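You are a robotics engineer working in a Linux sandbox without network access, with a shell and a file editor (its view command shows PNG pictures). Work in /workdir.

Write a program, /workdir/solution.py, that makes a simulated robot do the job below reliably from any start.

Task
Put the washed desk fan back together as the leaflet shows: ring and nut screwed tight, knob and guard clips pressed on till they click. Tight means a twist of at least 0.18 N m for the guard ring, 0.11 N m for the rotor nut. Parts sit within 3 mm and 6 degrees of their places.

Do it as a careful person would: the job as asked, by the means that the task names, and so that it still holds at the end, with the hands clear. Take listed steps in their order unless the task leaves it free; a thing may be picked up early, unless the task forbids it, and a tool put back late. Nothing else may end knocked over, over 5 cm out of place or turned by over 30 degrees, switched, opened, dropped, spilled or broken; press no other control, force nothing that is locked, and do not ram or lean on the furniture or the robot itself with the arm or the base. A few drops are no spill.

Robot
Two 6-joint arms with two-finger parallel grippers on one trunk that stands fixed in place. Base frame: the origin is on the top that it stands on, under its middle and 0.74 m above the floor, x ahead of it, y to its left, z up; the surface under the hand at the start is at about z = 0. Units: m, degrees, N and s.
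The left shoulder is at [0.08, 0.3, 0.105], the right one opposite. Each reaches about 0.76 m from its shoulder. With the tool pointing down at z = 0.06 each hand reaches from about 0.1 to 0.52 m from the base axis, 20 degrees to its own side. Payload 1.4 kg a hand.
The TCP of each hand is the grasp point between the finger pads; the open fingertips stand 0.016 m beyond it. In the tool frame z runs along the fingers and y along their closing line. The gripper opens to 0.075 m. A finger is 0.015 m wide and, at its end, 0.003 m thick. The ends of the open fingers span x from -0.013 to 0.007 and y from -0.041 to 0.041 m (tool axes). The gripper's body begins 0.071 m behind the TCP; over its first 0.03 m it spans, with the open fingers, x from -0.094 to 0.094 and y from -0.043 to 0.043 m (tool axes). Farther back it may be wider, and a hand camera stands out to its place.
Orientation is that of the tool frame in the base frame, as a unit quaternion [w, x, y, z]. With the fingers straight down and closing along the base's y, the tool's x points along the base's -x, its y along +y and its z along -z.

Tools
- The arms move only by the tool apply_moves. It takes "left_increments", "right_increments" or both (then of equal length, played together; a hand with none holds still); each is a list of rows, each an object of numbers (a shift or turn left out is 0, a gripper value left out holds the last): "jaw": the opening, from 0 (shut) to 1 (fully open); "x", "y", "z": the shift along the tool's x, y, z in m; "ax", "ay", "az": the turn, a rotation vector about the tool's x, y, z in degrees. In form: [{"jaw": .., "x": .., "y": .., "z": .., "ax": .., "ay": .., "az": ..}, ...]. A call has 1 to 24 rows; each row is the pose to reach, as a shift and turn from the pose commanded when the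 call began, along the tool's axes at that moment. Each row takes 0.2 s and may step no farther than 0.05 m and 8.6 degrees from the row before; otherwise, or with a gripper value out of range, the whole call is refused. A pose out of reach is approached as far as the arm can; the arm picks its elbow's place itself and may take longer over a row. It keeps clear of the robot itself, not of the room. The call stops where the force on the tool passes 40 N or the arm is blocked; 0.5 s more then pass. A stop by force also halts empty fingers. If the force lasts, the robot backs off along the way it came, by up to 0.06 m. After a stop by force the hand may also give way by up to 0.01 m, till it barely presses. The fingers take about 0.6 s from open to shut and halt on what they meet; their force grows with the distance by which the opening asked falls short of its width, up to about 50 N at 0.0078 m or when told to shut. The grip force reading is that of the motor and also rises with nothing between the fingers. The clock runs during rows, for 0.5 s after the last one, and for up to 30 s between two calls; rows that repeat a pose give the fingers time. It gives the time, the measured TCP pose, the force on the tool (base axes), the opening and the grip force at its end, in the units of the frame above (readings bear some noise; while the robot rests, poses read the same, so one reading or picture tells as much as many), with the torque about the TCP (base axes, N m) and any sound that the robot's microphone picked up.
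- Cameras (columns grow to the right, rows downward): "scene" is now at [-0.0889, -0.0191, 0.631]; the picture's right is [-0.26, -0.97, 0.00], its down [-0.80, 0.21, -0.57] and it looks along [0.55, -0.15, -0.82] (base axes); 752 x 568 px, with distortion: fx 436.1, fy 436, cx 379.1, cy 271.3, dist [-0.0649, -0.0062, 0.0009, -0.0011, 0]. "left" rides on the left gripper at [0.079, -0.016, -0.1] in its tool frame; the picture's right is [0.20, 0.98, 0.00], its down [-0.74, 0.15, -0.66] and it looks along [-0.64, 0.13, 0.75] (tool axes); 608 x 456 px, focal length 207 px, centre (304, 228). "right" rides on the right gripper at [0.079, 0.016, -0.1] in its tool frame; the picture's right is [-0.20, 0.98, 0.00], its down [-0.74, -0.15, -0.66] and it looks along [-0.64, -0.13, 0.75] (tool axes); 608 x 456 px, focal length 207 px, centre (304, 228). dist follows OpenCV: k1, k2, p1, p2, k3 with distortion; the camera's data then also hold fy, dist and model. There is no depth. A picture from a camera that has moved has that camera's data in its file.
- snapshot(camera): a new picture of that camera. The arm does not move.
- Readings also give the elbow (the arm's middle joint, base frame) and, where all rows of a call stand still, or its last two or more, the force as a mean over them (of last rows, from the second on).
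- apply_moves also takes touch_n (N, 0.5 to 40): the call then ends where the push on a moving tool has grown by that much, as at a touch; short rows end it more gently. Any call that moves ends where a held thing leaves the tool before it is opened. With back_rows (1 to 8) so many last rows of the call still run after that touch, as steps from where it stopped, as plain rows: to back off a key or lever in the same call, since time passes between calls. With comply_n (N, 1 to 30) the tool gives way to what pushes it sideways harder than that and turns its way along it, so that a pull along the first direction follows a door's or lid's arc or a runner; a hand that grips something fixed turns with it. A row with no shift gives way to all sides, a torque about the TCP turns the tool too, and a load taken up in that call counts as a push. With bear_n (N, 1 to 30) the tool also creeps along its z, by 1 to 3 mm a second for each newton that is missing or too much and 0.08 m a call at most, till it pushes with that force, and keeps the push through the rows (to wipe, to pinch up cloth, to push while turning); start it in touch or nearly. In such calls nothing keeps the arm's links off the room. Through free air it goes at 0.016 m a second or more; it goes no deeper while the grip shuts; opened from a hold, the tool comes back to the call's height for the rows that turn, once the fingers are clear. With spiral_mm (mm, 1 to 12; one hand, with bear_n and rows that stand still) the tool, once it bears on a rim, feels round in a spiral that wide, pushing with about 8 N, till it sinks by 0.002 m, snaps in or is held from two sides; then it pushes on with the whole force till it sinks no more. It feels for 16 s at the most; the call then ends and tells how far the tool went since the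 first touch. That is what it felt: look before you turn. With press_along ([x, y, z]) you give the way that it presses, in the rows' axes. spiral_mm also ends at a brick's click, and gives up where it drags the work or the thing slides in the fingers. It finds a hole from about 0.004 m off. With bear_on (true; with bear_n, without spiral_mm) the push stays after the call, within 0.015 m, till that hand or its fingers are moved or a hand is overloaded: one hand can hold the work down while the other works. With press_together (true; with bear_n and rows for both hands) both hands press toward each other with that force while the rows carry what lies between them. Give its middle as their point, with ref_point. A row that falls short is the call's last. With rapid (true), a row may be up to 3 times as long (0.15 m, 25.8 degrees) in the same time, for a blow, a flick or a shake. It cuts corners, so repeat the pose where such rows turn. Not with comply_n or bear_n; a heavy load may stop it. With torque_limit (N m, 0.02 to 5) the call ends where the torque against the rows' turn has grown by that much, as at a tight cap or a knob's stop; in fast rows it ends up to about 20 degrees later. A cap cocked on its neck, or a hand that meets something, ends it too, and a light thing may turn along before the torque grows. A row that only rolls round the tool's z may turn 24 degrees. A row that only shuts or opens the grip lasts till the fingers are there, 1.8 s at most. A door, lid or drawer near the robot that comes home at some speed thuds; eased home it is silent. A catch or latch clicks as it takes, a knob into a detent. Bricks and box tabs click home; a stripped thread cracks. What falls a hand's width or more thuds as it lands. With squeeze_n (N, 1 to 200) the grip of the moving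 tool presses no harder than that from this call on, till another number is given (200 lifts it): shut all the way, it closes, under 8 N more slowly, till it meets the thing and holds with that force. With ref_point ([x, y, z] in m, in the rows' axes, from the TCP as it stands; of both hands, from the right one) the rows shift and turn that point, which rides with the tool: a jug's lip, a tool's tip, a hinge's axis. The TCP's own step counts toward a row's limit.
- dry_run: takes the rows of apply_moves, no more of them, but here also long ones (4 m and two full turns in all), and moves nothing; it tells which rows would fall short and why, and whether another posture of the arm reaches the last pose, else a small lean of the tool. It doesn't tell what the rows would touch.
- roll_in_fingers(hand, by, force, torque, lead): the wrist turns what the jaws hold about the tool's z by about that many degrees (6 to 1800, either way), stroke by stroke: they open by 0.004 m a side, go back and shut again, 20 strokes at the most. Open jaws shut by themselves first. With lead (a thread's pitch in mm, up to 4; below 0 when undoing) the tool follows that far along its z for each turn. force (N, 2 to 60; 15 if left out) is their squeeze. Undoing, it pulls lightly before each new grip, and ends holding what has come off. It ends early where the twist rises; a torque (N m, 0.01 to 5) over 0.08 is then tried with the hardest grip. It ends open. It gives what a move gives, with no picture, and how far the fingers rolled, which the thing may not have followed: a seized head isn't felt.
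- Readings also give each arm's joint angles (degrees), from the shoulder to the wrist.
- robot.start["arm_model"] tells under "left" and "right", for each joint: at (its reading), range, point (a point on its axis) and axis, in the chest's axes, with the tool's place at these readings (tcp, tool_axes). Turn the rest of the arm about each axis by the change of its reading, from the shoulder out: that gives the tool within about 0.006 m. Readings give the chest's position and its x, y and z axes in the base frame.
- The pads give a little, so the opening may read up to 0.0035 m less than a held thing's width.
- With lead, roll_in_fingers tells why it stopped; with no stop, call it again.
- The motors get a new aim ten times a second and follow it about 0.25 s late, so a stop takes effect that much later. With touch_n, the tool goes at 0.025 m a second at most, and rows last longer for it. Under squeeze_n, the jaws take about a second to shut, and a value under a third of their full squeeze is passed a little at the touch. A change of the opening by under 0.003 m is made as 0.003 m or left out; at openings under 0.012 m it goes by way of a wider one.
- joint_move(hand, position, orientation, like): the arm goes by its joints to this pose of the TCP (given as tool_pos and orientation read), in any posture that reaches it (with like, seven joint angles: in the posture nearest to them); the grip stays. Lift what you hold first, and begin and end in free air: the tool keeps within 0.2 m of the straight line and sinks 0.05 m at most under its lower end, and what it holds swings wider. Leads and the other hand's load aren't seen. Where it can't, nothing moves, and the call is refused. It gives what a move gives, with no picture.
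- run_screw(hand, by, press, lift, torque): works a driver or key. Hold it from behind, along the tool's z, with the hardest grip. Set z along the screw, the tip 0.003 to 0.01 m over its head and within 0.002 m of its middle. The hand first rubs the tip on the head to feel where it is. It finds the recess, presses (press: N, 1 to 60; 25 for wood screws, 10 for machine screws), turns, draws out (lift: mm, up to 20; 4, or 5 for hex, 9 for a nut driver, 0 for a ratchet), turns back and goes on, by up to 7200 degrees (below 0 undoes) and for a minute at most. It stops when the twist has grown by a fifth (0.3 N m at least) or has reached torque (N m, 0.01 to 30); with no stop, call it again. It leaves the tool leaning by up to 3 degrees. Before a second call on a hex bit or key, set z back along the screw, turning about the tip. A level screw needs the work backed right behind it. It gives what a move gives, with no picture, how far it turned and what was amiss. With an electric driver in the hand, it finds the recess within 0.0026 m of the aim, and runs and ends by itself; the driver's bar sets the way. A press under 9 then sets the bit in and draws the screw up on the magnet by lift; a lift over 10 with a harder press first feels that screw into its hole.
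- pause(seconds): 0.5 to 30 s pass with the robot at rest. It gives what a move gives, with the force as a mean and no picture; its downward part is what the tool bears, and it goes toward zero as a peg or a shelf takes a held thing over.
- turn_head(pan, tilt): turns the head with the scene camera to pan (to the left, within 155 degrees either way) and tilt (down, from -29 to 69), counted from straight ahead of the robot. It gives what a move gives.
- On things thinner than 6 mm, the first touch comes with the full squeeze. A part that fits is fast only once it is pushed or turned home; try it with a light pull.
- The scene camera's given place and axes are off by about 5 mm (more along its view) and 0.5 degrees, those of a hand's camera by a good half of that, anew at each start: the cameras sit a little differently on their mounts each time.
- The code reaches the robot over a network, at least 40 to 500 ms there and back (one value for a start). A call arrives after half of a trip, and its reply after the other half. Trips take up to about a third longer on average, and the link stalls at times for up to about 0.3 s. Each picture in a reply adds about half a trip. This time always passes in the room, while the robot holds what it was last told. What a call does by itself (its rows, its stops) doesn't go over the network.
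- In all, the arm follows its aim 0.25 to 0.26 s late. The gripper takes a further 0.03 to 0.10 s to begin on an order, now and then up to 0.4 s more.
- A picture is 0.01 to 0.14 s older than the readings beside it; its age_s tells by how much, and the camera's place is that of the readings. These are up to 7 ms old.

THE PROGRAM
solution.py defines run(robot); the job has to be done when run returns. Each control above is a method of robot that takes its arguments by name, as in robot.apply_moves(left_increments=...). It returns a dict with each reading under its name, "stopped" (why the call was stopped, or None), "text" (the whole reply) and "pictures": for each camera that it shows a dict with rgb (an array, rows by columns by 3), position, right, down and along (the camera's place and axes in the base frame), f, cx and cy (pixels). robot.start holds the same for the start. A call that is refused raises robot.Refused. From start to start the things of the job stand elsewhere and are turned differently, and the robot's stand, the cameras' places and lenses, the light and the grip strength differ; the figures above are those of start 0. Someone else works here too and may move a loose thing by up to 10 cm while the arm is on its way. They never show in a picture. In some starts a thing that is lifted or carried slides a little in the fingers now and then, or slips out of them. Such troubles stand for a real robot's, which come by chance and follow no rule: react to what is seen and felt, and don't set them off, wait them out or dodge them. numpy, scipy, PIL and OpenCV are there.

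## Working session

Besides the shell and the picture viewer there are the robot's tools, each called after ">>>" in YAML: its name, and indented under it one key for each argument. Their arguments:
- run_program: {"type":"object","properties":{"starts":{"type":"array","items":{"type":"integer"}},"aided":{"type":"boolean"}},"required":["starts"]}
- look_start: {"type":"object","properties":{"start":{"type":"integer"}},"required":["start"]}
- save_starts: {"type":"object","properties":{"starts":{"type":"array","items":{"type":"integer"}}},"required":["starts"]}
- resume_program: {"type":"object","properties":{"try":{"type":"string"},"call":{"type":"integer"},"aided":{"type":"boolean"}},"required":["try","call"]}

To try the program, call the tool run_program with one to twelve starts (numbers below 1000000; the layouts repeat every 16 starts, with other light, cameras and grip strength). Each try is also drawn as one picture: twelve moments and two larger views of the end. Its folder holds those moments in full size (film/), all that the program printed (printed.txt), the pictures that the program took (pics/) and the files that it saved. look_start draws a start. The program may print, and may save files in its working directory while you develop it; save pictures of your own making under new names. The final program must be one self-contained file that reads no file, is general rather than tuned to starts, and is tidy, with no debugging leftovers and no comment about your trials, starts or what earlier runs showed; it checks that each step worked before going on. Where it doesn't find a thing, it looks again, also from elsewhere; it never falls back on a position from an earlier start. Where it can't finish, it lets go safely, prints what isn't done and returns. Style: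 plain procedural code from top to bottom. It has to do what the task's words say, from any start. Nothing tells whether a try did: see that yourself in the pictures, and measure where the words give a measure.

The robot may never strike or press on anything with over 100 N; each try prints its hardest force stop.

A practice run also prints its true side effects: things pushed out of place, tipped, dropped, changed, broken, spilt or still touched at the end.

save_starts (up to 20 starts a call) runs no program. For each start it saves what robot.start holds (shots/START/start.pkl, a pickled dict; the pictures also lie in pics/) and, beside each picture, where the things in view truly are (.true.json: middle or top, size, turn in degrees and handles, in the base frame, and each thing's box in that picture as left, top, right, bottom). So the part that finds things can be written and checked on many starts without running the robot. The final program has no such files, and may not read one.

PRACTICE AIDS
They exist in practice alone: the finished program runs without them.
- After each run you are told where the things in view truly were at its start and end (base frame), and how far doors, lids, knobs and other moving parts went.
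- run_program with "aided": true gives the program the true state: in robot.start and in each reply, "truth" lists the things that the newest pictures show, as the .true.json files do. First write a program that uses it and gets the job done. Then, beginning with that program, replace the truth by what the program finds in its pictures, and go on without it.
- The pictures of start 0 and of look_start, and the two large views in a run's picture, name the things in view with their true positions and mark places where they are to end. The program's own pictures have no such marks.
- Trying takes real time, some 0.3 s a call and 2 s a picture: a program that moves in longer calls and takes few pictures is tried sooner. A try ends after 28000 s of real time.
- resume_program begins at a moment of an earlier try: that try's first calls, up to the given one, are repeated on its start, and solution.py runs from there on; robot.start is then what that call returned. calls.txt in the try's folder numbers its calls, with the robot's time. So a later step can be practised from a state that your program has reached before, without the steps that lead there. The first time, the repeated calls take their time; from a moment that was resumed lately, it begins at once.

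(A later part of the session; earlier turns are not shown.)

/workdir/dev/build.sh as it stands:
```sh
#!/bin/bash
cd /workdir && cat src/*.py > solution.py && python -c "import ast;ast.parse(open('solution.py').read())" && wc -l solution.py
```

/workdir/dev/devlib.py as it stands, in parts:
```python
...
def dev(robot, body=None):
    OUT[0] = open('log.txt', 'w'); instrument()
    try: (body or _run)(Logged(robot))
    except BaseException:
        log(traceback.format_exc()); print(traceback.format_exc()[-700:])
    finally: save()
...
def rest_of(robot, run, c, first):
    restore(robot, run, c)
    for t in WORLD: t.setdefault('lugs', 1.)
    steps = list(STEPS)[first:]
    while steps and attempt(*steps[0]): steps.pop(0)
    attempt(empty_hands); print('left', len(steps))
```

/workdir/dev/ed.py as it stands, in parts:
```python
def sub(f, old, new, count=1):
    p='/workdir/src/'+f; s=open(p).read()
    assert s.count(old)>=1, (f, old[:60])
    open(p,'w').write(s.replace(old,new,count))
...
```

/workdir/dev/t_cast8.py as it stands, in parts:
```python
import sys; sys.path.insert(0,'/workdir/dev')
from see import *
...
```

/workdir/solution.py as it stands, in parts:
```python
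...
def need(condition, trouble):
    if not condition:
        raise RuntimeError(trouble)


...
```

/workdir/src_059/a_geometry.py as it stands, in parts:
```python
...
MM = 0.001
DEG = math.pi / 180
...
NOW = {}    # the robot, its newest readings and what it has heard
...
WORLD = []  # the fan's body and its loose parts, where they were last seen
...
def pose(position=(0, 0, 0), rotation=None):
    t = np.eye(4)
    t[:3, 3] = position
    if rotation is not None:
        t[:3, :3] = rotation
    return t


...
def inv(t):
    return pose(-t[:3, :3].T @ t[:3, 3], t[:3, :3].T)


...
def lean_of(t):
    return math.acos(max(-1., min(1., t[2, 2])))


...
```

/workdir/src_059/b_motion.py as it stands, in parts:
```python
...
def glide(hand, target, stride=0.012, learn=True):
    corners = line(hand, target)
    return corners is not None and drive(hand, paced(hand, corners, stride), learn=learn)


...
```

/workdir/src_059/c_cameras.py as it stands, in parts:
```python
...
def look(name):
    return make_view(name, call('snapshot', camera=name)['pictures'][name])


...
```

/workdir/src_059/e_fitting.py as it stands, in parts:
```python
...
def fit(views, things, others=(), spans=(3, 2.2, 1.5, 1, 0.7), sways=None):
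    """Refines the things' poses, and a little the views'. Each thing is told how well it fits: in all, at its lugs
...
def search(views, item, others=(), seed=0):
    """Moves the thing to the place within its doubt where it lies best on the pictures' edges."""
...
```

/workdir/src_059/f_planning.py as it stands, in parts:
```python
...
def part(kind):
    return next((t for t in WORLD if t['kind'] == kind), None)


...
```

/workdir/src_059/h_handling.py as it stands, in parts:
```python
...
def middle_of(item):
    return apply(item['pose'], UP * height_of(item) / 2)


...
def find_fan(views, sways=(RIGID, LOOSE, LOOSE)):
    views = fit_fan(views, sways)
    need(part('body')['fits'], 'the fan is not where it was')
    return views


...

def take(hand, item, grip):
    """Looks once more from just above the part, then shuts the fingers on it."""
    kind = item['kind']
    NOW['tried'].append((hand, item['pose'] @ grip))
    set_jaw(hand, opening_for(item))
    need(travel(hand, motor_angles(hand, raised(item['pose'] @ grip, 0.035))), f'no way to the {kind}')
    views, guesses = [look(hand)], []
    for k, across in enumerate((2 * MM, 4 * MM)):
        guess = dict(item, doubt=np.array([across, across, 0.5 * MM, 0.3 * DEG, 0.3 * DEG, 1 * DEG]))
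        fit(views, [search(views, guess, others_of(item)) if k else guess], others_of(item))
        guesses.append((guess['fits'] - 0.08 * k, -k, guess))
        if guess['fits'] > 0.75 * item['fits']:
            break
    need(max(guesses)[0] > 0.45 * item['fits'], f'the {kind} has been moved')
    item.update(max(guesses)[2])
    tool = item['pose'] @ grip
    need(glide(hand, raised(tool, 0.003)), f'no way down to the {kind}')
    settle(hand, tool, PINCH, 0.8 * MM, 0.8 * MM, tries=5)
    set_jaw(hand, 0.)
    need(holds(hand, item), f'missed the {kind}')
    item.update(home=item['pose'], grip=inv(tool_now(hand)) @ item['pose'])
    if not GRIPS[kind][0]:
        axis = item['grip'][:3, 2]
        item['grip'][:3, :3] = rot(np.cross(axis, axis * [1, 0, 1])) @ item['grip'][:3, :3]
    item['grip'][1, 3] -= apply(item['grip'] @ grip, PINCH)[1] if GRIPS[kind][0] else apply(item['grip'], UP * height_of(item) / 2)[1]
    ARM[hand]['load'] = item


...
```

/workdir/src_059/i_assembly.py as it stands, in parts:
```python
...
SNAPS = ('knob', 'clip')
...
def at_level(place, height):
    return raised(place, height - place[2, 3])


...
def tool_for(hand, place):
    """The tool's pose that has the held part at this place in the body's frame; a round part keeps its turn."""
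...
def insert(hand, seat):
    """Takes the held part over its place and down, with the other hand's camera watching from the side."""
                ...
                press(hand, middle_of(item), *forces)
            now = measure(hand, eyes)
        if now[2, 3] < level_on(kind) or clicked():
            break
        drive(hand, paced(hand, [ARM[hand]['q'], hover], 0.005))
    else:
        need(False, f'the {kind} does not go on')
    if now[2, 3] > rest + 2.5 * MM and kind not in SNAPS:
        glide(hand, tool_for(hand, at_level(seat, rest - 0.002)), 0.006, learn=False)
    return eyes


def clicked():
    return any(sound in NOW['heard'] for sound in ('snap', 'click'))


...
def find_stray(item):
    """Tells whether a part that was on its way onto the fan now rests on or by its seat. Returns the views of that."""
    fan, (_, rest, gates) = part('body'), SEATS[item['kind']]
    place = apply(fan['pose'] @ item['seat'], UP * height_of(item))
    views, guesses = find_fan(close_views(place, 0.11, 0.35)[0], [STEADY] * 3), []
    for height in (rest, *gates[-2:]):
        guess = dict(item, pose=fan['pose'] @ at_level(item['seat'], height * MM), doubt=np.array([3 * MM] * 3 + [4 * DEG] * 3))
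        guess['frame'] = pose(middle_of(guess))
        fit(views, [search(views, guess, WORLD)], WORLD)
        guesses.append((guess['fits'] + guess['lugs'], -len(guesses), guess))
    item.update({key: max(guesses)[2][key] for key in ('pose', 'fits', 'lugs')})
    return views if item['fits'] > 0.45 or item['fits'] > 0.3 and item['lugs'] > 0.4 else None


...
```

```bash
cd /workdir && cat > dev/clipstat.py <<'EOF'
import glob, re, sys
rows=[]
for f in sorted(glob.glob('/workdir/runs/0[56]*/log.txt')):
    L=open(f).read().split('\n')
    for i,l in enumerate(L):
        if re.search(r'press 3 6', l):
            j=i
            while j>0 and ' load ' not in L[j] and ' take ' not in L[j]: j-=1
            m=re.search(r'load (\w+) .*rel \((\S+) (\S+) (\S+) \| (\S+) (\S+) (\S+)\)(.*)', L[j])
            if not m: continue
            k=i; last=None; snap=False
            while k<len(L) and ('press' in L[k] or '>>' in L[k]):
                if 'snap' in L[k] or 'click' in L[k]: snap=True
                mm=re.search(r'press (\d+) (\d+)', L[k])
                if mm and int(mm[2])>int(mm[1]): last=int(mm[2])
                k+=1
            t=re.search(r'tilt (\d+)', m[8])
            rows.append((m[1], (float(m[5])**2+float(m[6])**2)**.5, float(m[4]), last, snap, f.split('/')[-2], t[1] if t else '-'))
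import numpy as np
for kind in ('clip','knob'):
    R=[r for r in rows if r[0]==kind]
    print(kind, len(R))
    for lo,hi in ((0,1.5),(1.5,2.5),(2.5,3.5),(3.5,4.5),(4.5,6),(6,30)):
        S=[r for r in R if lo<=r[1]<hi]
        if S: print('  lean',lo,hi,'n',len(S),'no click',sum(not r[4] for r in S),'force median',np.median([r[3] for r in S]),'max',max(r[3] for r in S))
    for r in R:
        if not r[4] or r[3]>=30: print('    ',r)
EOF
python3 dev/clipstat.py; echo; cat runs/05[2-9]*/printed.txt runs/060*/printed.txt | sort | uniq -c | sort -rn | head -30; ls -d runs/05[2-9]* runs/060* | wc -l
```

```text
clip 86
  lean 0 1.5 n 7 no click 0 force median 21.0 max 27
  lean 1.5 2.5 n 15 no click 0 force median 21.0 max 24
  lean 2.5 3.5 n 21 no click 0 force median 18.0 max 27
  lean 3.5 4.5 n 16 no click 0 force median 16.5 max 24
  lean 4.5 6 n 15 no click 1 force median 18.0 max 36
  lean 6 30 n 12 no click 1 force median 21.0 max 36
     ('clip', 7.446475676452586, 158.6, 30, True, '058_start237', '7')
     ('clip', 5.909314681077663, 158.1, 36, False, '058_start285', '7')
     ('clip', 6.063827174318213, 158.6, 33, True, '059_start292', '7')
     ('clip', 7.559100475585703, 159.9, 36, False, '061_start301', '6')
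knob 22
  lean 0 1.5 n 10 no click 0 force median 21.0 max 24
  lean 1.5 2.5 n 9 no click 0 force median 21.0 max 24
  lean 2.5 3.5 n 1 no click 0 force median 18.0 max 18
  lean 3.5 4.5 n 1 no click 0 force median 21.0 max 21
  lean 6 30 n 1 no click 0 force median 21.0 max 21

     52 The fan is put together.
     12 Setback: the clip has been moved.
      8 Setback: cannot get a good grip on the clip.
      7 Setback: missed the clip.
      6 Setback: the clip does not click.
      5 Setback: cannot make out the clip in the fingers.
      4 Setback: the other arm is in the way.
      4 Setback: the clip is not where it was seen.
      3 Setback: the ring has been moved.
      3 Setback: the nut has been moved.
      2 right_wrist_torque: [-0.01, -0.01, 0.05]
      2 right_orientation: [0.227, 0.268, 0.933, -0.078]
      2 right_joint angles: [-26.1, -24.1, 0.0, 93.7, 83.0, 94.1, 5.0]
      2 right_grip_force: 0.1
      2 right_ft_force: [0.4, 0.3, 0.6]
      2 right_finger_gap: 0.0749
      2 right_elbow: [-0.0191, -0.261, 0.3459]
      2 left joints allow a turn about the tool's z of: [110.0, -130.0]
      2 head pan, tilt: [-0.1, 58.1]
      2 chest position: [-0.0, 0.0001, 0.1051]
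      2 chest axes: [[1.0, 0.0, 0.0], [0.0, 1.0, 0.0], [0.0, 0.0, 1.0]]
      2 Setback: the rear guard has been moved.
      2 Setback: the front guard has been moved.
      2 Setback: the body met something.
      2 Setback: no way to put the clip down.
      2 Setback: cannot get a close look.
      2 Not done: mount clip, mount clip, mount clip
      1 right_tool_pos: [0.2296, -0.392, 0.2545]
      1 right_tool_pos: [0.2296, -0.392, 0.2544]
      1 left_wrist_torque: [0.0, 0.15, -0.03]
60
```

```bash
cd /workdir && sed -n '1,/^GRIPS/p' src/h_handling.py; sed -n '/^def put_down/,$p' src/h_handling.py
```

```text
# -------------------------------------------------------------- close looks

def height_of(item):
    return item['shape']['posts'][:, 3].max()


def middle_of(item):
    return apply(item['pose'], UP * height_of(item) / 2)


def close_views(point, distance, handy=0.):
    """Two or three views of a point from near by, from different sides, and the hand that took them:
    by choice the one whose reach to it is nearer to the handy one."""
    for hand in sorted(HANDS, key=lambda h: abs(reach(h, point) - handy)):
        views, side = [], bearing(hand, point)
        need(park(other_hand(hand)), 'the other arm is in the way')
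        for turns in ((-0.8, -1.2, -0.5), (0.8, 1.2, 0.5), (0.,)):
            choices = (posture(hand, point, side + turn, tilt, (0.2 * distance + aside, 0, distance + farther))
                       for tilt in (0.3, 0.6, 0.9) for farther in (0, 0.04) for turn in turns for aside in (-0.012, 0.03))
            if travel(hand, next((q for q in choices if roomy(hand, q)), None)):
                views.append(look(hand))
        if len(views) > 1:
            return views, hand
    need(False, 'cannot get a close look')


def resting_poses(item):
    """How a small part may rest where it is: upright, on its head, or on its side in any direction."""
    half, radius = height_of(item) / 2, item['shape']['posts'][0, 2]
    x, y, _ = middle_of(item)
    turns = [(0, 0, half), (math.pi, 0, half)] + [(math.pi / 2, k * math.pi / 4, radius) for k in range(8)]
    return [upright((x, y, floor_height((x, y)) + z), yaw) @ pose(rotation=rot([0, lean, 0])) @ pose(-half * UP)
            for lean, yaw, z in turns]


def hole_below(views, item):
    """Above zero where the ends that are seen agree with a dark hole in the part's underside, below where not."""
    evidence, radius = 0., item['shape']['posts'][0, 2] / MM
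    for view in views:
        grey = view['rgb'].astype(np.float32).mean(2)
        for z, sign in ((0, -1), (height_of(item) / MM, 1)):
            sight = apply(inv(item['pose']), view['pose'][:3, 3])
            facing = sign * sight[2] / norm(sight)
            face = np.vstack([dots(share * radius, z, 12) for share in (0.1, 0.25, 0.4, 0.55, 0.7)])
            dark, light = np.percentile(sample(grey, project(view, apply(item['pose'], face))[None]), [10, 80])
            if facing > 0.3:
                evidence += sign * facing * (dark / light - 0.72)
    return evidence


def examine(item):
    """Looks at a part from near by, to learn its exact pose and which way up it is. Returns the hand that looked."""
    large = item['shape']['folds'] > 0
    views, hand = close_views(apply(item['pose'], UP * 0.7 * height_of(item)), 0.12 if large else 0.085)
    guesses = []
    for place in [item['pose']] if large else resting_poses(item):
        lean = 0.3 if item['kind'] == 'body' else 2.
        guess = dict(item, pose=place, doubt=np.array([5 * MM, 5 * MM, 2.5 * MM, lean * DEG, lean * DEG, (4 if large else 15) * DEG]))
        guess['frame'] = pose(middle_of(guess))
        fit(views, [search(views, guess, others_of(item))], others_of(item))
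        evidence = 0. if large or item['kind'] == 'ring' else np.clip(hole_below(views, guess), -0.2, 0.2)
        afloat = max(0., abs(middle_of(guess)[2] - apply(place, UP * height_of(item) / 2)[2]) / MM - 3)
        guesses.append((guess['fits'] + evidence - 0.04 * afloat + 0.05 * (lean_of(place) < 0.5), -len(guesses), guess))
    best = max(guesses)[2]
    item.update(pose=best['pose'], fits=best['fits'])
    if item['fits'] < (0.3 if large else 0.45):
        NOW['mistaken'].append((item['kind'], item['pose'][:3, 3]))
        need(False, f"the {item['kind']} is not where it was seen")
    map_rims(views, item)
    return hand


def shifted_onto(view, item, others):
    """The view, shifted so that the thing lies on its edges."""
    seen = search([view], dict(item, doubt=np.array([4 * MM] * 3 + [0.1 * DEG] * 3)), others)
    return dict(view, pose=item['pose'] @ inv(seen['pose']) @ view['pose'])


def fit_fan(views, sways):
    """Refines the fan's pose by these views, or notes that it is not there. Returns the views, refined too.

    The guards look much the same when turned by a wire's spacing; their lugs tell."""
    fan, guesses, guarded = part('body'), [], not missing('rear guard')
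    firm = [view for view, sway in zip(views, sways) if sway != LOOSE]
    for k, (across, turn) in enumerate(((2, 0), (3, 0), (6, 0), (6, -10), (6, 10), (6, -20), (6, 20), (6, -30), (18, 0))):
        doubt = np.array([across * MM] * 2 + [2 * MM, 0.3 * DEG, 0.3 * DEG, min(3, across / 2) * DEG])
        guess = dict(fan, pose=fan['pose'] @ upright((0, 0, 0), turn * DEG), doubt=doubt)
        if k:
            search(firm, guess, others_of(fan))
        fit(firm, [guess], others_of(fan), spans=(3, 2.2, 1.5), sways=[RIGID] * len(firm))
        moved = [shifted_onto(view, guess, others_of(fan)) if sway == LOOSE else view for view, sway in zip(views, sways)]
        refined = fit(moved, [guess], others_of(fan), spans=(6, 4.5, 3, 2.2, 1.5, 1, 0.7)[3 * guarded:], sways=sways)
        guesses.append((guess['fits'] + guarded * guess['lugs'] - 0.016 * min(k, 3) ** 2, -k, guess, refined))
        if k and max(guesses)[0] > (1. if guarded else 0.45):
            break
    _, _, best, refined = max(guesses)
    fan.update(best if best['fits'] > 0.3 else dict(fits=0.))
    return refined


def find_fan(views, sways=(RIGID, LOOSE, LOOSE)):
    views = fit_fan(views, sways)
    need(part('body')['fits'], 'the fan is not where it was')
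    return views


def watch(hand, sights):
    """Brings this hand's camera to see these points, across the other camera's line of sight."""
    other, camera, point = other_hand(hand), ARM[hand]['camera'], sights.mean(0)
    solids = [(t['pose'], s) for t in others_of(ARM[other]['load']) for s in t['shape']['solids'] if s['radius'] > 0.02]
    solids += [(tool_now(other), s) for s in gripper_solids(finger_gap(other))]
    own = [(np.eye(4), s) for s in gripper_solids(finger_gap(hand))]
    (posts, worker), balls = surroundings(hand), hand_balls(hand, finger_gap(hand))
    room = posts, np.vstack([worker] + [worker - [0, 0, drop, 0] for drop in (0.03, 0.06)])
    first = math.atan2(*(point - apply(tool_now(other), ARM[other]['camera'][:3, 3]))[1::-1])
    draws = np.random.default_rng(0).uniform([-1.3, 0.1, 0.17, -0.8, 0.], [1.3, 0.9, 0.42, 0.8, 1.3], (2500, 5))
    draws[:, 0] += bearing(hand, point)
    costs = 4 * draws[:, 2] - np.abs(np.sin(draws[:, 0] - first)) + 0.7 * np.abs(draws[:, 1] - 0.35) + 0.15 * np.abs(draws[:, 3])
    found = []
    for cost, (azimuth, elevation, distance, aside, tilt) in zip(np.sort(costs), draws[np.argsort(costs)]):
        eye = point - distance * rot(UP * azimuth) @ [math.cos(elevation), 0, -math.sin(elevation)]
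        axes = hand_axes(azimuth + aside, tilt)
        tool = pose(eye - axes @ camera[:3, 3], axes)
        local = apply(inv(tool @ camera), point)
        if (np.any(np.abs(local[:2]) > local[2] * np.array([1., 0.75]))
                or not unhidden(camera[:3, 3], apply(inv(tool), point + 0.02 * BALL[::3]), own, np.zeros(9)).all()
                or clearance(np.c_[apply(tool, balls[:, :3]), balls[:, 3]], *room) < 0.025):
            continue
        q = motor_angles(hand, tool)
        if margin(hand, q) > 3 * DEG and clearance(arm_balls(hand, q, balls), *room) > 0.025:
            local = apply(inv(tool @ camera), sights)
            seen = unhidden(eye, sights, solids, np.zeros(len(sights))) & np.all(np.abs(local[:, :2]) < local[:, 2:] * [1.35, 1.], 1)
            found.append((cost - 3 * seen.mean(), len(found), q))
        if len(found) == 60:
            break
    return any(travel(hand, q) for _, _, q in sorted(found)[:5])


# ------------------------------------------------------------------- grips

PINCH = np.array([0, 0, 0.010])    # the middle of the fingertips' pads, in the tool frame
GRIPS = {    # how far from the axis the part is taken, how low the fingertips go, its width there, the opening for it
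def put_down(hand, tools):
    """Sets the load on the table, with the tool straight above or below the first of these poses that it can reach."""
    item = ARM[hand]['load']
    for tool in tools:
        tool = grounded(carried(hand), item['grip'], tool)
        if travel(hand, motor_angles(hand, raised(tool, 0.03))) and glide(hand, raised(tool, 0.006)):
            settle(hand, raised(tool, 0.004), PINCH, 2 * MM, 1 * MM, 2 * DEG, tries=3)
            dip(hand, PINCH, 0.004)
            return let_go(hand)
    need(False, f"no way to put the {item['kind']} down")


def free_places(item):
    """Points on wood or tray where there is room for the part and the fingers, the roomiest first."""
    points, radius = GRID[::7, ::7].reshape(-1, 3), np.linalg.norm(item['shape']['edges'][:, 0, :2], axis=1).max()
    posts = np.vstack([posts_of(others_of(item)), FLOOR['heaps']])
    room = (np.linalg.norm(points[:, None, :2] - posts[:, :2], axis=2) - posts[:, 2]).min(1) - radius
    flat = np.maximum(depth_in('wood', points), depth_in('tray', points)) - radius
    inner = (points[:, 0] > 0.15) & (points[:, 0] < FLOOR['back'] - 0.06) & (np.abs(points[:, 1]) < min(FLOOR['side'].values()) - 0.14)
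    merit = np.minimum(room - 0.03, 2 * flat - 0.04) * inner
    return [p + UP * floor_height(p) for p in points[np.argsort(-merit)[:(merit > 0).sum()]]]


def spare_spots(hand, item, grip, tilt):
    """Poses of the tool, at this tilt, in which a part so held can be set down and taken up again."""
    room, found = surroundings(hand, [item]), []
    for place in [p for p in free_places(item) if 0.2 < reach(hand, p) < 0.38][:40]:
        for aside in (0.7, -0.7, 0):
            axes = hand_axes(bearing(hand, place) + aside, tilt)
            tool = grounded(item, grip, pose(place - axes @ grip[:3, 3], axes))
            if len(found) < 6 and ease(hand, item, tool, 0.03, room) > 0.25:
                found.append(tool)
    return found


def turn_over(hand, item):
    """Tips a small part that lies on its side or head toward upright. Where it lies awkwardly, it is first laid elsewhere."""
    axis, middle = item['pose'][:3, 2], middle_of(item)
    floor = np.append(middle[:2], underside(item, item['pose']))
    along = math.atan2(axis[1], axis[0])
    tips = [(-31, 44), (-28, 44), (-26, 42), (-20, 42), (-26, 36)][2 * (axis[2] > -0.7):]
    if axis[2] > -0.7:
        headings = [along + side + off for off in (0, 0.25, -0.25) for side in (0, math.pi)]
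        moves = [(h, *tip[::-1 if k % 2 else 1]) for k, h in enumerate(headings) for tip in tips]
    else:
        headings = bearing(hand, floor) + np.array([0.7, -0.7, 0, 1.4, -1.4])
        moves = [(h, *tip[::way]) for tip in tips for h in headings for way in (-1, 1)]
    room = surroundings(hand, [item])
    for heading, first, second in moves + [(h, tilt, tilt) for h in headings for tilt in (10, 25, -5, -20, 38)]:
        tool = pinch_at(floor, max(2 * MM, middle[2] - floor[2] - 8 * MM), heading, first * DEG)
        merit, grip = pick_ease(hand, item, tool, room)
        spots = spare_spots(hand, item, inv(grip), second * DEG) if merit > 0.15 else []
        if spots:
            pick_up(hand, item, grip)
            put_down(hand, spots)
            return
    need(False, f"cannot turn the {item['kind']} over")


def hand_across(hand, item, plan, least):
    """Moves a part to where the plan for it has more than this merit for one of the hands, if there is such a place."""
    places = sorted(free_places(item), key=lambda p: max(reach(h, p) for h in HANDS))
    places = places[:40:5] + [p for p in places if 0.22 < reach(hand, p) < 0.3][:12:4]
    for place in places:
        moved = dict(item, pose=upright(place))
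        merit, grip, moved['pose'] = choose(hand, item, [moved['pose']], 0.03)
        if merit > 0.15:
            home, item['pose'] = item['pose'], moved['pose']
            better = any(plan(h)[0] > least for h in HANDS)
            item['pose'] = home
            if better:
                pick_up(hand, item, grip)
                put_down(hand, [moved['pose'] @ inv(item['grip'])])
                return True
    return False


def fetch(kind, goals, lift, force):
    """Picks up a part of this kind so that it can go to one of the goals. Returns the hand and that goal."""
    loose = [t for t in WORLD if t['kind'] == kind]
    need(loose, f'no {kind} is found')
    item = min(loose, key=lambda t: min(reach(h, t['pose'][:3, 3]) for h in HANDS) - 0.5 * t['merit'])
    plan = lambda hand: (*choose(hand, item, goals, lift, force), hand)
    for _ in range(7):
        near = examine(item)
        if lean_of(item['pose']) > 0.5:
            turn_over(near, item)
            continue
        merit, grip, goal, hand = best = plan(near)
        if merit < 0.45 and park(near):
            merit, grip, goal, hand = max(best, plan(other_hand(near)), key=lambda p: p[0])
        if merit >= 0.45 or not hand_across(near, item, plan, max(0.05, merit + 0.2)):
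            need(merit > 0.03, f'cannot get a good grip on the {kind}')
            pick_up(hand, item, grip)
            return hand, goal
    need(False, f'cannot get the {kind} to stand where it can be taken')
```

```bash
cd /workdir && cat dev/ed.py && python3 - <<'EOF'
import sys; sys.path.insert(0,'/workdir/dev')
from ed import *
sub('i_assembly.py', """        glide(hand, tool_for(hand, at_level(seat, rest - 0.002)), 0.006, learn=False)
    return eyes
""", """        glide(hand, tool_for(hand, at_level(seat, rest - 0.002)), 0.006, learn=False)
    elif kind in SNAPS and lean_of(now) > 4 * DEG and not clicked():    # askew, it would jam on its pin
        glide(hand, tool_for(hand, at_level(seat, now[2, 3])), 0.004, learn=False)
    return eyes
""")
sub('i_assembly.py', """    for height in (rest, *gates[-2:]):
        guess = dict(item, pose=fan['pose'] @ at_level(item['seat'], height * MM), doubt=np.array([3 * MM] * 3 + [4 * DEG] * 3))
        guess['frame'] = pose(middle_of(guess))
        fit(views, [search(views, guess, WORLD)], WORLD)
        guesses.append((guess['fits'] + guess['lugs'], -len(guesses), guess))
""", """    for height, seated in [(rest, True)] + [(height, False) for height in (rest, *gates[-2:])]:
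        doubt = np.array([0.5 * MM, 0.5 * MM, 1.5 * MM, 1 * DEG, 1 * DEG, 4 * DEG] if seated else [3 * MM] * 3 + [4 * DEG] * 3)
        guess = dict(item, pose=fan['pose'] @ at_level(item['seat'], height * MM), doubt=doubt)
        guess['frame'] = pose(middle_of(guess))
        fit(views, [search(views, guess, WORLD)], WORLD)
        guesses.append((guess['fits'] + guess['lugs'] + 0.1 * seated, -len(guesses), guess))
""")
sub('i_assembly.py', """    take(hand, item, grip)
    item.update(seat=inv(fan['pose']) @ goal, home=home)
""", """    item['seat'] = inv(fan['pose']) @ goal
    take(hand, item, grip)
    item['home'] = home
""")
sub('h_handling.py', """    views, guesses = [look(hand)], []
    for k, across in enumerate((2 * MM, 4 * MM)):
""", """    views, guesses = [look(hand)], []
    if item is NOW['stray']:    # it rests on the fan, which tells its place best
        on_fan = inv(part('body')['pose']) @ item['pose']
        find_fan(views)
        item['pose'] = part('body')['pose'] @ on_fan
    for k, across in enumerate((2 * MM, 4 * MM)):
""")
EOF
diff -r src_059 src; grep -n "def others_of" -A8 src/*.py; grep -n "^def fit(" -A75 src/e_fitting.py; grep -n "^def search(" -A40 src/e_fitting.py
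```

```text
def sub(f, old, new, count=1):
    p='/workdir/src/'+f; s=open(p).read()
    assert s.count(old)>=1, (f, old[:60])
    open(p,'w').write(s.replace(old,new,count))
def between(f, start, end, new):
    p='/workdir/src/'+f; s=open(p).read()
    i=s.index(start); j=s.index(end,i) if end else len(s)
    open(p,'w').write(s[:i]+new+s[j:])
diff -r src_059/h_handling.py src/h_handling.py
259a260,263
>     if item is NOW['stray']:    # it rests on the fan, which tells its place best
>         on_fan = inv(part('body')['pose']) @ item['pose']
>         find_fan(views)
>         item['pose'] = part('body')['pose'] @ on_fan
diff -r src_059/i_assembly.py src/i_assembly.py
168a169,170
>     elif kind in SNAPS and lean_of(now) > 4 * DEG and not clicked():    # askew, it would jam on its pin
>         glide(hand, tool_for(hand, at_level(seat, now[2, 3])), 0.004, learn=False)
311,312c313,315
<     for height in (rest, *gates[-2:]):
<         guess = dict(item, pose=fan['pose'] @ at_level(item['seat'], height * MM), doubt=np.array([3 * MM] * 3 + [4 * DEG] * 3))
---
>     for height, seated in [(rest, True)] + [(height, False) for height in (rest, *gates[-2:])]:
>         doubt = np.array([0.5 * MM, 0.5 * MM, 1.5 * MM, 1 * DEG, 1 * DEG, 4 * DEG] if seated else [3 * MM] * 3 + [4 * DEG] * 3)
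>         guess = dict(item, pose=fan['pose'] @ at_level(item['seat'], height * MM), doubt=doubt)
315c318
<         guesses.append((guess['fits'] + guess['lugs'], -len(guesses), guess))
---
>         guesses.append((guess['fits'] + guess['lugs'] + 0.1 * seated, -len(guesses), guess))
327a331
>     item['seat'] = inv(fan['pose']) @ goal
329c333
<     item.update(seat=inv(fan['pose']) @ goal, home=home)
---
>     item['home'] = home
src/f_planning.py:20:def others_of(*things):
src/f_planning.py-21-    return [t for t in WORLD if not any(t is u for u in things)]
src/f_planning.py-22-
src/f_planning.py-23-
src/f_planning.py-24-def missing(kind):
src/f_planning.py-25-    """How many parts of this kind are still to go on the body."""
src/f_planning.py-26-    return (4 if kind == 'clip' else 1) - sum(t['kind'] == kind for t in FITTED)
src/f_planning.py-27-
src/f_planning.py-28-
140:def fit(views, things, others=(), spans=(3, 2.2, 1.5, 1, 0.7), sways=None):
141-    """Refines the things' poses, and a little the views'. Each thing is told how well it fits: in all, at its lugs
142-    and in the last view.
143-
144-    Bright things look a little larger than they are, so in each view each outline may swell or shrink."""
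145-    views = [dict(view, doubt=np.repeat(sway, 3)) for view, sway in zip(views, sways or [STEADY] * len(views))]
146-    movers = list(things) + views
147-    first = [m['pose'] for m in movers]
148-    swell = np.zeros(len(things) * len(views))
149-    prior = block_diag(*[np.linalg.inv(s @ s.T) for s in map(leeway, movers)], np.eye(len(swell)) / 0.4 ** 2)
150-    for span in spans:
151-        rows, misses, weights, notes = [np.zeros((0, len(prior)))], [[]], [[]], [np.zeros((0, 3))]
152-        for v, view in enumerate(views):
153-            solids = blockers(view, list(things) + list(others))
154-            for k, item in enumerate(things):
155-                trace = traces(view, item, solids)
156-                points = trace['points']
157-                if len(points) < 4:
158-                    continue
159-                pixels = round(np.clip(span * MM * np.median(trace['scale']), 2 + (span > 2), 12))
160-                offset, clarity = find_edges(view, trace, pixels)
161-                slope = np.stack([((project(view, points + e) - trace['pixels']) * trace['normals']).sum(1)
162-                                  for e in 1e-5 * np.eye(3)], 1) / 1e-5
163-                j = np.zeros((len(points), len(prior)))
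164-                for m, sign in ((k, 1), (len(things) + v, -1)):
165-                    j[:, 6 * m:6 * m + 6] = sign * np.c_[slope, np.cross(points - movers[m]['pose'][:3, 3], slope)]
166-                outer = j[:, 6 * len(movers) + v * len(things) + k] = trace['own'] != 0
167-                rows, misses = rows + [j / pixels], misses + [(offset - outer * swell[v * len(things) + k]) / pixels]
168-                weights.append(clarity)
169-                notes.append(np.c_[np.tile([k, v], (len(points), 1)), np.linalg.norm(trace['local'][:, :2], axis=1)])
170-        j, miss, clarity, note = (np.concatenate(a) for a in (rows, misses, weights, notes))
171-        drift = np.concatenate([gap(a, m['pose']) for a, m in zip(first, movers)] + [swell])
172-        step = np.zeros(len(prior))
173-        for width in (0.6, 0.4, 0.3, 0.3):
174-            weight = 5 * clarity / (1 + ((miss - j @ step) / width) ** 2) ** 2
175-            step = np.linalg.solve(j.T * weight @ j + prior, j.T * weight @ miss - prior @ drift)
176-        for k, mover in enumerate(movers):
177-            mover['pose'] = nudged(mover['pose'], step[6 * k:6 * k + 6])
178-        swell += step[6 * len(movers):]
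179-    hit = (np.abs(miss - j @ step) < 0.4) * np.minimum(1, 3 * clarity)
180-    share = lambda chosen, usual=0.: (hit[chosen].sum() + usual * max(0, 20 - chosen.sum())) / max(20, chosen.sum())
181-    owner, seer, radius = note.T
182-    for k, item in enumerate(things):
183-        item.update(fits=share(owner == k), lugs=share((owner == k) & (radius > 0.094), 0.35),
184-                    last=share((owner == k) & (seer == len(views) - 1), 0.35))
185-        if not item['shape']['folds']:
186-            item['fits'] *= min(1., 0.15 + 1.6 * right_colour(views, item, [t for t in (*things, *others) if t is not item]))
187-    return views
188-
189-
190-def edge_field(view, blur):
191-    """Per pixel, how surely an edge runs there and which way: the structure tensor, normalised."""
192-    if ('field', blur) not in view:
193-        image = np.sqrt(cv2.GaussianBlur(view['rgb'].astype(np.float32), (0, 0), 0.7) + 15)
194-        gx, gy = (cv2.Sobel(image, cv2.CV_32F, *d) / 8 for d in ((1, 0), (0, 1)))
195-        parts = np.stack([(gx * gx - gy * gy).sum(2), 2 * (gx * gy).sum(2), (gx * gx + gy * gy).sum(2)], 2)
196-        parts = parts[..., :2] / (parts[..., 2:] + 0.3 ** 2)
197-        view['field', blur] = cv2.GaussianBlur(parts, (0, 0), blur)
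198-    return view['field', blur]
199-
200-
201-def scores(view, item, steps, blur, others=()):
202-    """How well the thing's traces lie on edges of the picture after each of these steps."""
203-    trace = traces(view, item, blockers(view, [item, *others]))
204-    pick = np.unique(np.linspace(0, len(trace['points']) - 1, 300).astype(int))[:len(trace['points'])]
205-    if len(pick) < 8:
206-        return np.zeros(len(steps))
207-    arms, (nx, ny) = trace['points'][pick] - item['pose'][:3, 3], trace['normals'][pick].T
208-    pixels = project(view, trace['points'][pick] + steps[:, None, :3] + np.cross(steps[:, None, 3:], arms))
209-    field = sample(edge_field(view, blur), pixels) * inside(view, pixels)[..., None]
210-    return (field[..., 0] * (nx * nx - ny * ny) + field[..., 1] * 2 * nx * ny).mean(1)
211-
212-
213-def search(views, item, others=(), seed=0):
214-    """Moves the thing to the place within its doubt where it lies best on the pictures' edges."""
215-    draws = np.random.default_rng(seed).standard_normal((1200, 7)).clip(-2.2, 2.2) @ leeway(item).T
213:def search(views, item, others=(), seed=0):
214-    """Moves the thing to the place within its doubt where it lies best on the pictures' edges."""
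215-    draws = np.random.default_rng(seed).standard_normal((1200, 7)).clip(-2.2, 2.2) @ leeway(item).T
216-    draws[0] = 0
217-    for size, blur, count in ((1., 3., 1200), (0.4, 1.5, 600), (0.15, 1., 600)):
218-        merit = sum(scores(view, item, draws[:count] * size, blur, others) for view in views)
219-        item['pose'] = nudged(item['pose'], size * draws[merit.argmax()])
220-    return item
```

```bash
cd /workdir && cat > dev/res301.py <<'EOF'
import sys; sys.path.insert(0, '/workdir/dev')
import devlib
def run(robot): devlib.dev(robot, lambda r: devlib.rest_of(r, '061_start301', 562, 9))
EOF
cat > dev/sabotage.py <<'EOF'
# every first press of a knob or clip is given up, so that the regrip is exercised
import devlib
def install():
    real = devlib.press_home
    def press_home(hand, again):
        if not again and not devlib.clicked(): devlib.need(False, 'given up on purpose')
        return real(hand, again)
    devlib.press_home = press_home
EOF
cat > dev/res301s.py <<'EOF'
import sys; sys.path.insert(0, '/workdir/dev')
import devlib, sabotage
sabotage.install()
def run(robot): devlib.dev(robot, lambda r: devlib.rest_of(r, '061_start301', 562, 9))
EOF
cat > dev/stubs.py <<'EOF'
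import sys; sys.path.insert(0, '/workdir/dev')
import devlib, sabotage
sabotage.install()
def run(robot): devlib.dev(robot)
EOF
cp dev/res301.py solution.py; sed -n '560,564p' runs/061_start301/calls.txt
```

```text
560 1157.8 s apply_moves
561 1157.9 s snapshot
562 1158.2 s snapshot
563 1164.4 s apply_moves
564 1170.0 s apply_moves
```

>>> resume_program:
  try: "061_start301"
  call: 562
  aided: true

```text
start 301: the program ran to its end; ended at 2450 s after 684 calls; force stops 0; side effects: none; picture: runs/062_start301/film.png
truly, at the start (base frame, m): desk fan body middle [0.419, 0.2, 0.084], turned -88.0 degrees; rear guard middle [0.443, 0.537, 0.036], turned -90.0 degrees; fan rotor middle [0.304, -0.079, 0.02], turned -55.0 degrees; front guard middle [0.447, -0.232, 0.029], turned -90.0 degrees; speed knob middle [0.385, 0.343, 0.013], turned 114.0 degrees; guard ring middle [0.475, 0.365, 0.011], turned -90.0 degrees; rotor nut middle [0.339, 0.391, 0.015], turned 90.0 degrees; guard clip middle [0.261, 0.461, 0.013], turned -66.0 degrees; guard clip middle [0.22, 0.298, 0.008], turned -55.0 degrees; guard clip middle [0.212, -0.313, 0.008], turned 132.0 degrees; guard clip middle [0.335, -0.222, 0.013], turned -56.0 degrees; right fan tray middle [0.385, -0.165, 0.006], turned -90.0 degrees; left fan tray middle [0.385, 0.475, 0.006], turned -90.0 degrees; desk fan leaflet middle [0.647, 0.155, 0.133], turned -90.0 degrees
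truly, at the end (base frame, m): desk fan body middle [0.236, 0.144, 0.084], turned -91.0 degrees; rear guard middle [0.27, 0.143, 0.136], turned 179.0 degrees; fan rotor middle [0.27, 0.143, 0.141], turned -5.0 degrees; front guard middle [0.27, 0.143, 0.177], turned -1.0 degrees; speed knob middle [0.158, 0.144, 0.03], turned 6.0 degrees; guard ring middle [0.27, 0.143, 0.115], turned -136.0 degrees; rotor nut middle [0.27, 0.143, 0.166], turned 20.0 degrees; guard clip middle [0.2, 0.216, 0.165], turned -136.0 degrees; guard clip middle [0.139, 0.27, 0.007], turned -163.0 degrees; guard clip middle [0.198, 0.073, 0.165], turned 67.0 degrees; guard clip middle [0.341, 0.071, 0.165], turned 30.0 degrees; left fan tray middle [0.385, 0.475, 0.006], turned -90.0 degrees; right fan tray middle [0.385, -0.165, 0.006], turned -90.0 degrees; daisy t-shirt middle [0.332, 0.787, 0.044], its own corners (two of the hem, then the upper outer ends) [[0.34, 0.693, 0.003], [0.314, 0.797, 0.002], [0.461, 0.706, 0.012], [0.273, 0.718, 0.001]], the middle of its top edge [0.364, 0.897, 0.005], 12% lying open
Setback: no way over the place of the clip.
Setback: the clip is not where it was seen.
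Setback: the clip is not where it was seen.
Setback: the clip is not where it was seen.
Setback: the clip is not where it was seen.
Setback: the clip is not where it was seen.
Setback: the clip is not where it was seen.
Setback: no clip is found.
Setback: no clip is found.
Setback: no clip is found.
Setback: no clip is found.
Setback: no clip is found.
Setback: no clip is found.
left 1
```

```bash
cd /workdir && sh dev/build.sh; cp solution_059.py solution.py; grep -v "  press\|line_up" runs/062_start301/log.txt | cut -c1-215 | head -120
```

```text
2341 solution.py
[562 1158] ===== mount clip
[562 1158] CK ('clip',) cpu 1
[570 1179]   rim at 23
[570 1179] examine left clip (217.2 297.1 0.6 | 0.9 -1.5 -2.1) f0.82 T(220 298 0 | tilt 0 yaw -55) d9
[570 1179] choose left clip merit 0.70 tilt 35 aside -83 -20 pinch [ 0.   -0.   12.38]
[576 1195] take left clip f0.79 gap 13.3 grip err [-0.72  0.   -0.55] d10
[578 1197]   load clip f0.91 dgrip [-0.1 -0.   0.2  0.  -1.  -0. ] d11
[579 1197]   >> apply_moves stopped in row 22 (left hand): the held thing left the tool; the commanded pose is now the measured one heard: thud|stopped in row 22 (left hand): the held thing left the tool; the comman
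[579 1203] no travel left (190.8 222.8 202.7 | 26.8 21.2 -51.2) INV
[579 1203] TROUBLE no way over the place of the clip
[599 1237] fan (265.9 142.7 -0.1 | 0.0 -0.2 178.9) f0.79 l0.77 d15
[599 1237] found body 0.76 (266 143) clip 0.92 (260 462) clip 0.87 (332 -222) clip 0.77 (134 267) clip 0.71 (209 -312) back 0.55 {'left': np.float64(0.76), 'right': 0.49}
[599 1237] no travel right None
[604 1251] fan (263.8 145.0 2.3 | 0.4 0.4 178.8) f0.78 l0.87 d19
[604 1251] stray False clip (70.3 -70.7 155.7 | 3.6 -2.5 -148.2) f0.06 l0.35 d22
[610 1269] no travel left None
[610 1269] TROUBLE the clip is not where it was seen
[610 1269] examine - clip (129.2 258.7 2.0 | -1.4 -1.0 29.4) f0.03 T(139 270 -1 | tilt 87 yaw -163) d32
[630 1304] fan (266.0 142.5 0.0 | -0.0 -0.2 178.8) f0.79 l0.78 d36
[630 1304] found body 0.76 (266 142) clip 0.91 (260 462) clip 0.87 (332 -225) clip 0.71 (209 -312) back 0.55 {'left': np.float64(0.76), 'right': 0.49}
[650 1339] found body 0.76 (266 142) clip 0.94 (260 462) clip 0.91 (332 -222) clip 0.84 (206 -312) clip 0.61 (134 267) back 0.55 {'left': np.float64(0.76), 'right': 0.49}
[656 1353]   rim at 16
[656 1353] examine right clip (205.6 -314.0 3.9 | -0.5 -1.7 -2.5) f0.83 T(212 -313 0 | tilt 0 yaw 132) d46
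[656 1353] choose right clip merit 0.14 tilt 20 aside 85 -22 pinch [-0.36 -2.48 14.19]
[657 1361] choose left clip merit 0.13 tilt 45 aside 14 60 pinch [-1.25  2.16 12.54]
[657 1361] hand_across right (205.6 -314.0 3.9 | -0.5 -1.7 -2.5)
[657 1361] choose right clip merit 0.48 tilt 14 aside 13 -101 pinch [-2.46 -0.43 11.49]
[657 1361] choose left clip merit 0.72 tilt 36 aside 32 -20 pinch [-0.   -0.   12.38]
[663 1377] take right clip f0.74 gap 12.9 grip err [ 0.06 -0.   -0.34] d47
[665 1379]   load clip f0.80 dgrip [ 0.2 -0.1  0.1 -0.1  1.1 -0. ] d48
[665 1379] put_down right 1 (164.0 -3.0 0.0 | 0.0 0.0 -40.0)
[669 1390]   dip 4.0 True [-2.0, -1.3, 1.9]
[678 1407] examine right clip (161.1 -2.6 4.0 | 1.3 -0.5 -5.7) f0.91 T(168 -3 0 | tilt 0 yaw 94) d58
[678 1407] choose right clip merit 0.69 tilt 41 aside 3 -22 pinch [ 0.    0.   12.45]
[686 1425] take right clip f0.99 gap 13.3 grip err [0.24 0.   0.33] d59
[688 1427]   load clip f0.74 dgrip [ 0.4  0.   0.2 -0.   0.3  0. ] d60
[689 1431] no travel left (37.3 95.9 281.0 | 67.5 15.7 -73.7)
[689 1431] no travel left (32.3 110.6 262.4 | 53.6 11.9 -75.6) INV
[691 1452] watch left True dist 258
[693 1452]   load clip f0.86 dgrip [-0.9 -0.1  1.4  0.  -0.2 -0. ] rel (69.7 71.0 179.5 | 0.2 0.3 150.2) w0.83 fan f0.73 l0.88 ERR -0.0 0.4 0.0 tilt 1 d65
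[697 1457]   load clip f0.85 dgrip [ 0.2 -0.1 -0.1  0.   0.2 -0. ] rel (72.4 73.0 171.6 | -0.0 -0.7 149.4) w0.93 fan f0.73 l0.83 ERR -0.4 0.3 0.1 tilt 1 d70
[698 1460]   dip 9.1 True [-0.6, 0.3, 2.0]
[700 1460]   load clip f0.89 dgrip [ 0.1  0.   0.1  0.   0.5 -0. ] rel (72.1 71.5 165.2 | 1.3 -1.3 149.5) w0.93 fan f0.70 l0.86 ERR 0.2 0.6 -0.4 tilt 2 d75
[705 1466]   load clip f0.87 dgrip [ 0.1  0.1 -0.2 -0.   0.2  0. ] rel (70.8 72.2 158.6 | 2.2 -1.5 149.2) w0.79 fan f0.69 l0.84 ERR -0.1 0.2 0.1 tilt 2 d80
[711 1473]   >> apply_moves None heard: snap
[715 1481] ===== mount clip
[715 1481] CK ('clip',) cpu 54
[720 1495] no travel left None
[720 1495] TROUBLE the clip is not where it was seen
[720 1495] examine - clip (129.7 258.8 1.3 | 0.8 -1.7 -0.1) f0.02 T(139 270 -1 | tilt 87 yaw -163) d90
[740 1531] fan (265.9 142.4 -0.2 | 0.0 -0.2 179.0) f0.78 l0.74 d94
[740 1531] found body 0.76 (266 142) clip 0.90 (260 462) clip 0.89 (332 -222) back 0.55 {'left': np.float64(0.76), 'right': 0.49}
[760 1567] found body 0.76 (266 142) clip 0.94 (260 462) clip 0.93 (332 -222) clip 0.59 (134 267) back 0.55 {'left': np.float64(0.76), 'right': 0.49}
[764 1579] no travel left None
[764 1579] TROUBLE the clip is not where it was seen
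[764 1579] examine - clip (130.3 257.9 4.3 | -1.3 -1.5 24.6) f0.03 T(139 270 -1 | tilt 87 yaw -163) d104
[784 1614] fan (265.9 142.5 -0.2 | 0.0 -0.2 179.0) f0.77 l0.74 d108
[784 1614] found body 0.76 (266 143) clip 0.91 (260 462) clip 0.87 (332 -225) back 0.55 {'left': np.float64(0.76), 'right': 0.49}
[804 1650] found body 0.76 (266 143) clip 0.94 (260 462) clip 0.90 (332 -222) clip 0.43 (134 267) back 0.55 {'left': np.float64(0.76), 'right': 0.49}
[810 1664]   rim at 36
[810 1664] examine left clip (258.4 459.2 5.7 | 1.4 -0.6 -1.6) f0.78 T(261 461 5 | tilt 0 yaw -66) d118
[810 1664] choose left clip merit 0.72 tilt 37 aside -21 -20 pinch [-0.    0.   12.38]
[817 1679] take left clip f0.83 gap 13.3 grip err [0.26 0.   0.23] d119
[819 1681]   load clip f0.98 dgrip [-0.  -0.2  0.   0.  -0.1 -0. ] d120
[821 1693] watch right True dist 279
[823 1693]   load clip f0.84 dgrip [-0.8  0.2  1.3 -0.   0.2  0. ] rel (71.4 -71.8 183.2 | 0.0 -0.1 110.2) w0.80 fan f0.76 l0.70 ERR -0.9 -0.4 -0.3 tilt 1 d125
[828 1698]   load clip f0.79 dgrip [-0.3 -0.   0.5  0.   0.2 -0. ] rel (74.2 -72.6 173.3 | -0.2 1.1 109.4) w0.82 fan f0.75 l0.70 ERR -0.9 -0.3 -0.2 tilt 1 d130
[834 1705]   load clip f0.86 dgrip [-0.1  0.2  0.1 -0.1  0.1  0. ] rel (75.4 -72.4 173.6 | -0.8 1.4 109.2) w0.91 fan f0.75 l0.71 ERR -0.7 0.0 0.1 tilt 1 d135
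[835 1709]   dip 11.9 True [-2.0, 1.5, 4.9]
[837 1709]   load clip f0.77 dgrip [ 0.4 -0.1 -0.3  0.   0.1 -0. ] rel (70.5 -71.4 164.4 | -2.4 -2.8 109.2) w0.62 fan f0.75 l0.72 ERR -1.1 -0.8 -0.1 tilt 4 d145
[842 1715]   load clip f0.85 dgrip [ 0.1 -0.  -0.1  0.  -0.  -0. ] rel (70.7 -72.3 158.7 | -3.0 -3.4 108.9) w0.55 fan f0.74 l0.68 ERR -1.0 -0.5 0.2 tilt 5 d155
[848 1725]   >> apply_moves None heard: snap
[852 1732] ===== mount clip
[852 1732] CK ('clip',) cpu 80
[859 1751] examine right clip (328.6 -223.6 7.7 | -1.1 -1.6 5.4) f0.86 T(335 -222 5 | tilt 0 yaw -57) d165
[859 1751] choose right clip merit 0.38 tilt 45 aside 20 57 pinch [ 0.    0.   12.48]
[860 1759] choose left clip merit 0.32 tilt 34 aside 8 -1 pinch [ 0.    0.   12.27]
[860 1759] hand_across right (328.6 -223.6 7.7 | -1.1 -1.6 5.4)
[860 1759] choose right clip merit 0.92 tilt 29 aside -1 -1 pinch [-0.    0.   12.11]
[860 1759] choose left clip merit 0.64 tilt 16 aside 1 -1 pinch [ 0.   -0.   11.42]
[867 1774] take right clip f0.95 gap 13.3 grip err [-0.57 -0.    0.1 ] d166
[869 1776]   load clip f0.92 dgrip [ 0.7  0.1  0.3 -0.   0.8  0. ] d167
[869 1776] put_down right 1 (164.0 -3.0 0.0 | 0.0 -0.0 60.0)
[873 1787]   dip 4.0 True [-0.2, -2.2, 3.8]
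[882 1804] examine right clip (164.7 -0.8 4.0 | 1.1 -0.4 7.5) f0.85 T(171 -2 0 | tilt 0 yaw -2) d177
[882 1804] choose right clip merit 0.36 tilt 44 aside 78 57 pinch [ 0.   -0.   12.48]
[883 1813] choose left clip merit 0.64 tilt 15 aside -2 -1 pinch [ 0.    0.   11.42]
[891 1831] take left clip f0.83 gap 13.3 grip err [-0.07 -0.   -0.12] d178
[893 1833]   load clip f0.88 dgrip [ 0.6 -0.3  0.6  0.  -0.7 -0. ] d179
[895 1844] watch right True dist 252
[897 1844]   load clip f0.73 dgrip [-3.3 -0.3  3.8  0.5 -3.9 -1. ] rel (-74.1 75.2 178.4 | 3.1 2.5 -138.8) w0.76 fan f0.69 l0.67 ERR 0.6 -0.3 -0.1 tilt 1 d189
[903 1851]   load clip f0.91 dgrip [ 0.1  0.2  0.3 -0.   1.1 -0. ] rel (-70.6 69.3 169.9 | 0.3 -0.4 -139.9) w0.77 fan f0.70 l0.66 ERR 0.5 0.1 0.4 tilt 3 d194
[908 1856]   load clip f0.91 dgrip [ 0.3 -0.  -0.3  0.1  0.9 -0. ] rel (-70.4 69.3 172.5 | -0.1 -0.8 -138.9) w0.84 fan f0.69 l0.67 ERR 0.8 0.2 -0.0 tilt 2 d199
[909 1860]   dip 10.9 True [-1.9, 1.1, -0.8]
[911 1860]   load clip f0.86 dgrip [ 0.   0.   0.1  0.   0.5 -0. ] rel (-71.7 70.8 161.6 | -1.5 -2.6 -138.9) w0.76 fan f0.67 l0.65 ERR 0.2 -0.2 0.1 tilt 4 d204
[916 1866]   >> apply_moves None heard: snap
[919 1871] ===== mount clip
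[919 1871] CK ('clip',) cpu 102
[924 1886] no travel left None
[924 1886] TROUBLE the clip is not where it was seen
[924 1886] examine - clip (130.4 259.6 4.3 | 6.3 -2.7 -4.0) f0.03 T(139 270 -1 | tilt 87 yaw -163) d214
[944 1921] fan (266.0 142.4 -0.0 | 0.0 -0.1 179.1) f0.76 l0.69 d218
[944 1921] found body 0.76 (266 142) back 0.55 {'left': np.float64(0.76), 'right': 0.49}
[964 1957] found body 0.76 (266 142) clip 0.62 (134 267) back 0.55 {'left': np.float64(0.76), 'right': 0.49}
[968 1969] no travel left None
[968 1969] TROUBLE the clip is not where it was seen
[968 1969] examine - clip (129.3 259.1 3.0 | -0.6 -2.8 28.3) f0.02 T(139 270 -1 | tilt 87 yaw -163) d228
[988 2004] fan (266.0 142.5 -0.2 | 0.0 -0.1 179.1) f0.75 l0.66 d232
[988 2004] found body 0.76 (266 142) back 0.55 {'left': np.float64(0.76), 'right': 0.49}
[1008 2039] found body 0.76 (266 142) clip 0.44 (134 267) back 0.55 {'left': np.float64(0.76), 'right': 0.49}
[1012 2051] no travel left None
[1012 2051] TROUBLE the clip is not where it was seen
[1012 2051] examine - clip (130.8 259.1 2.8 | -1.7 -0.7 31.9) f0.03 T(139 270 -1 | tilt 87 yaw -163) d242
[1032 2087] fan (265.8 142.7 -0.1 | 0.1 -0.1 179.1) f0.74 l0.63 d246
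[1032 2087] found body 0.76 (266 143) back 0.55 {'left': np.float64(0.76), 'right': 0.49}
[1052 2123] found body 0.76 (266 143) back 0.55 {'left': np.float64(0.76), 'right': 0.49}
[1052 2123] TROUBLE no clip is found
[1070 2152] fan (266.2 142.6 -0.1 | 0.1 -0.1 179.1) f0.75 l0.66 d250
[1070 2152] found body 0.76 (266 143) back 0.55 {'left': np.float64(0.76), 'right': 0.49}
[1090 2187] found body 0.76 (266 143) back 0.55 {'left': np.float64(0.76), 'right': 0.49}
```

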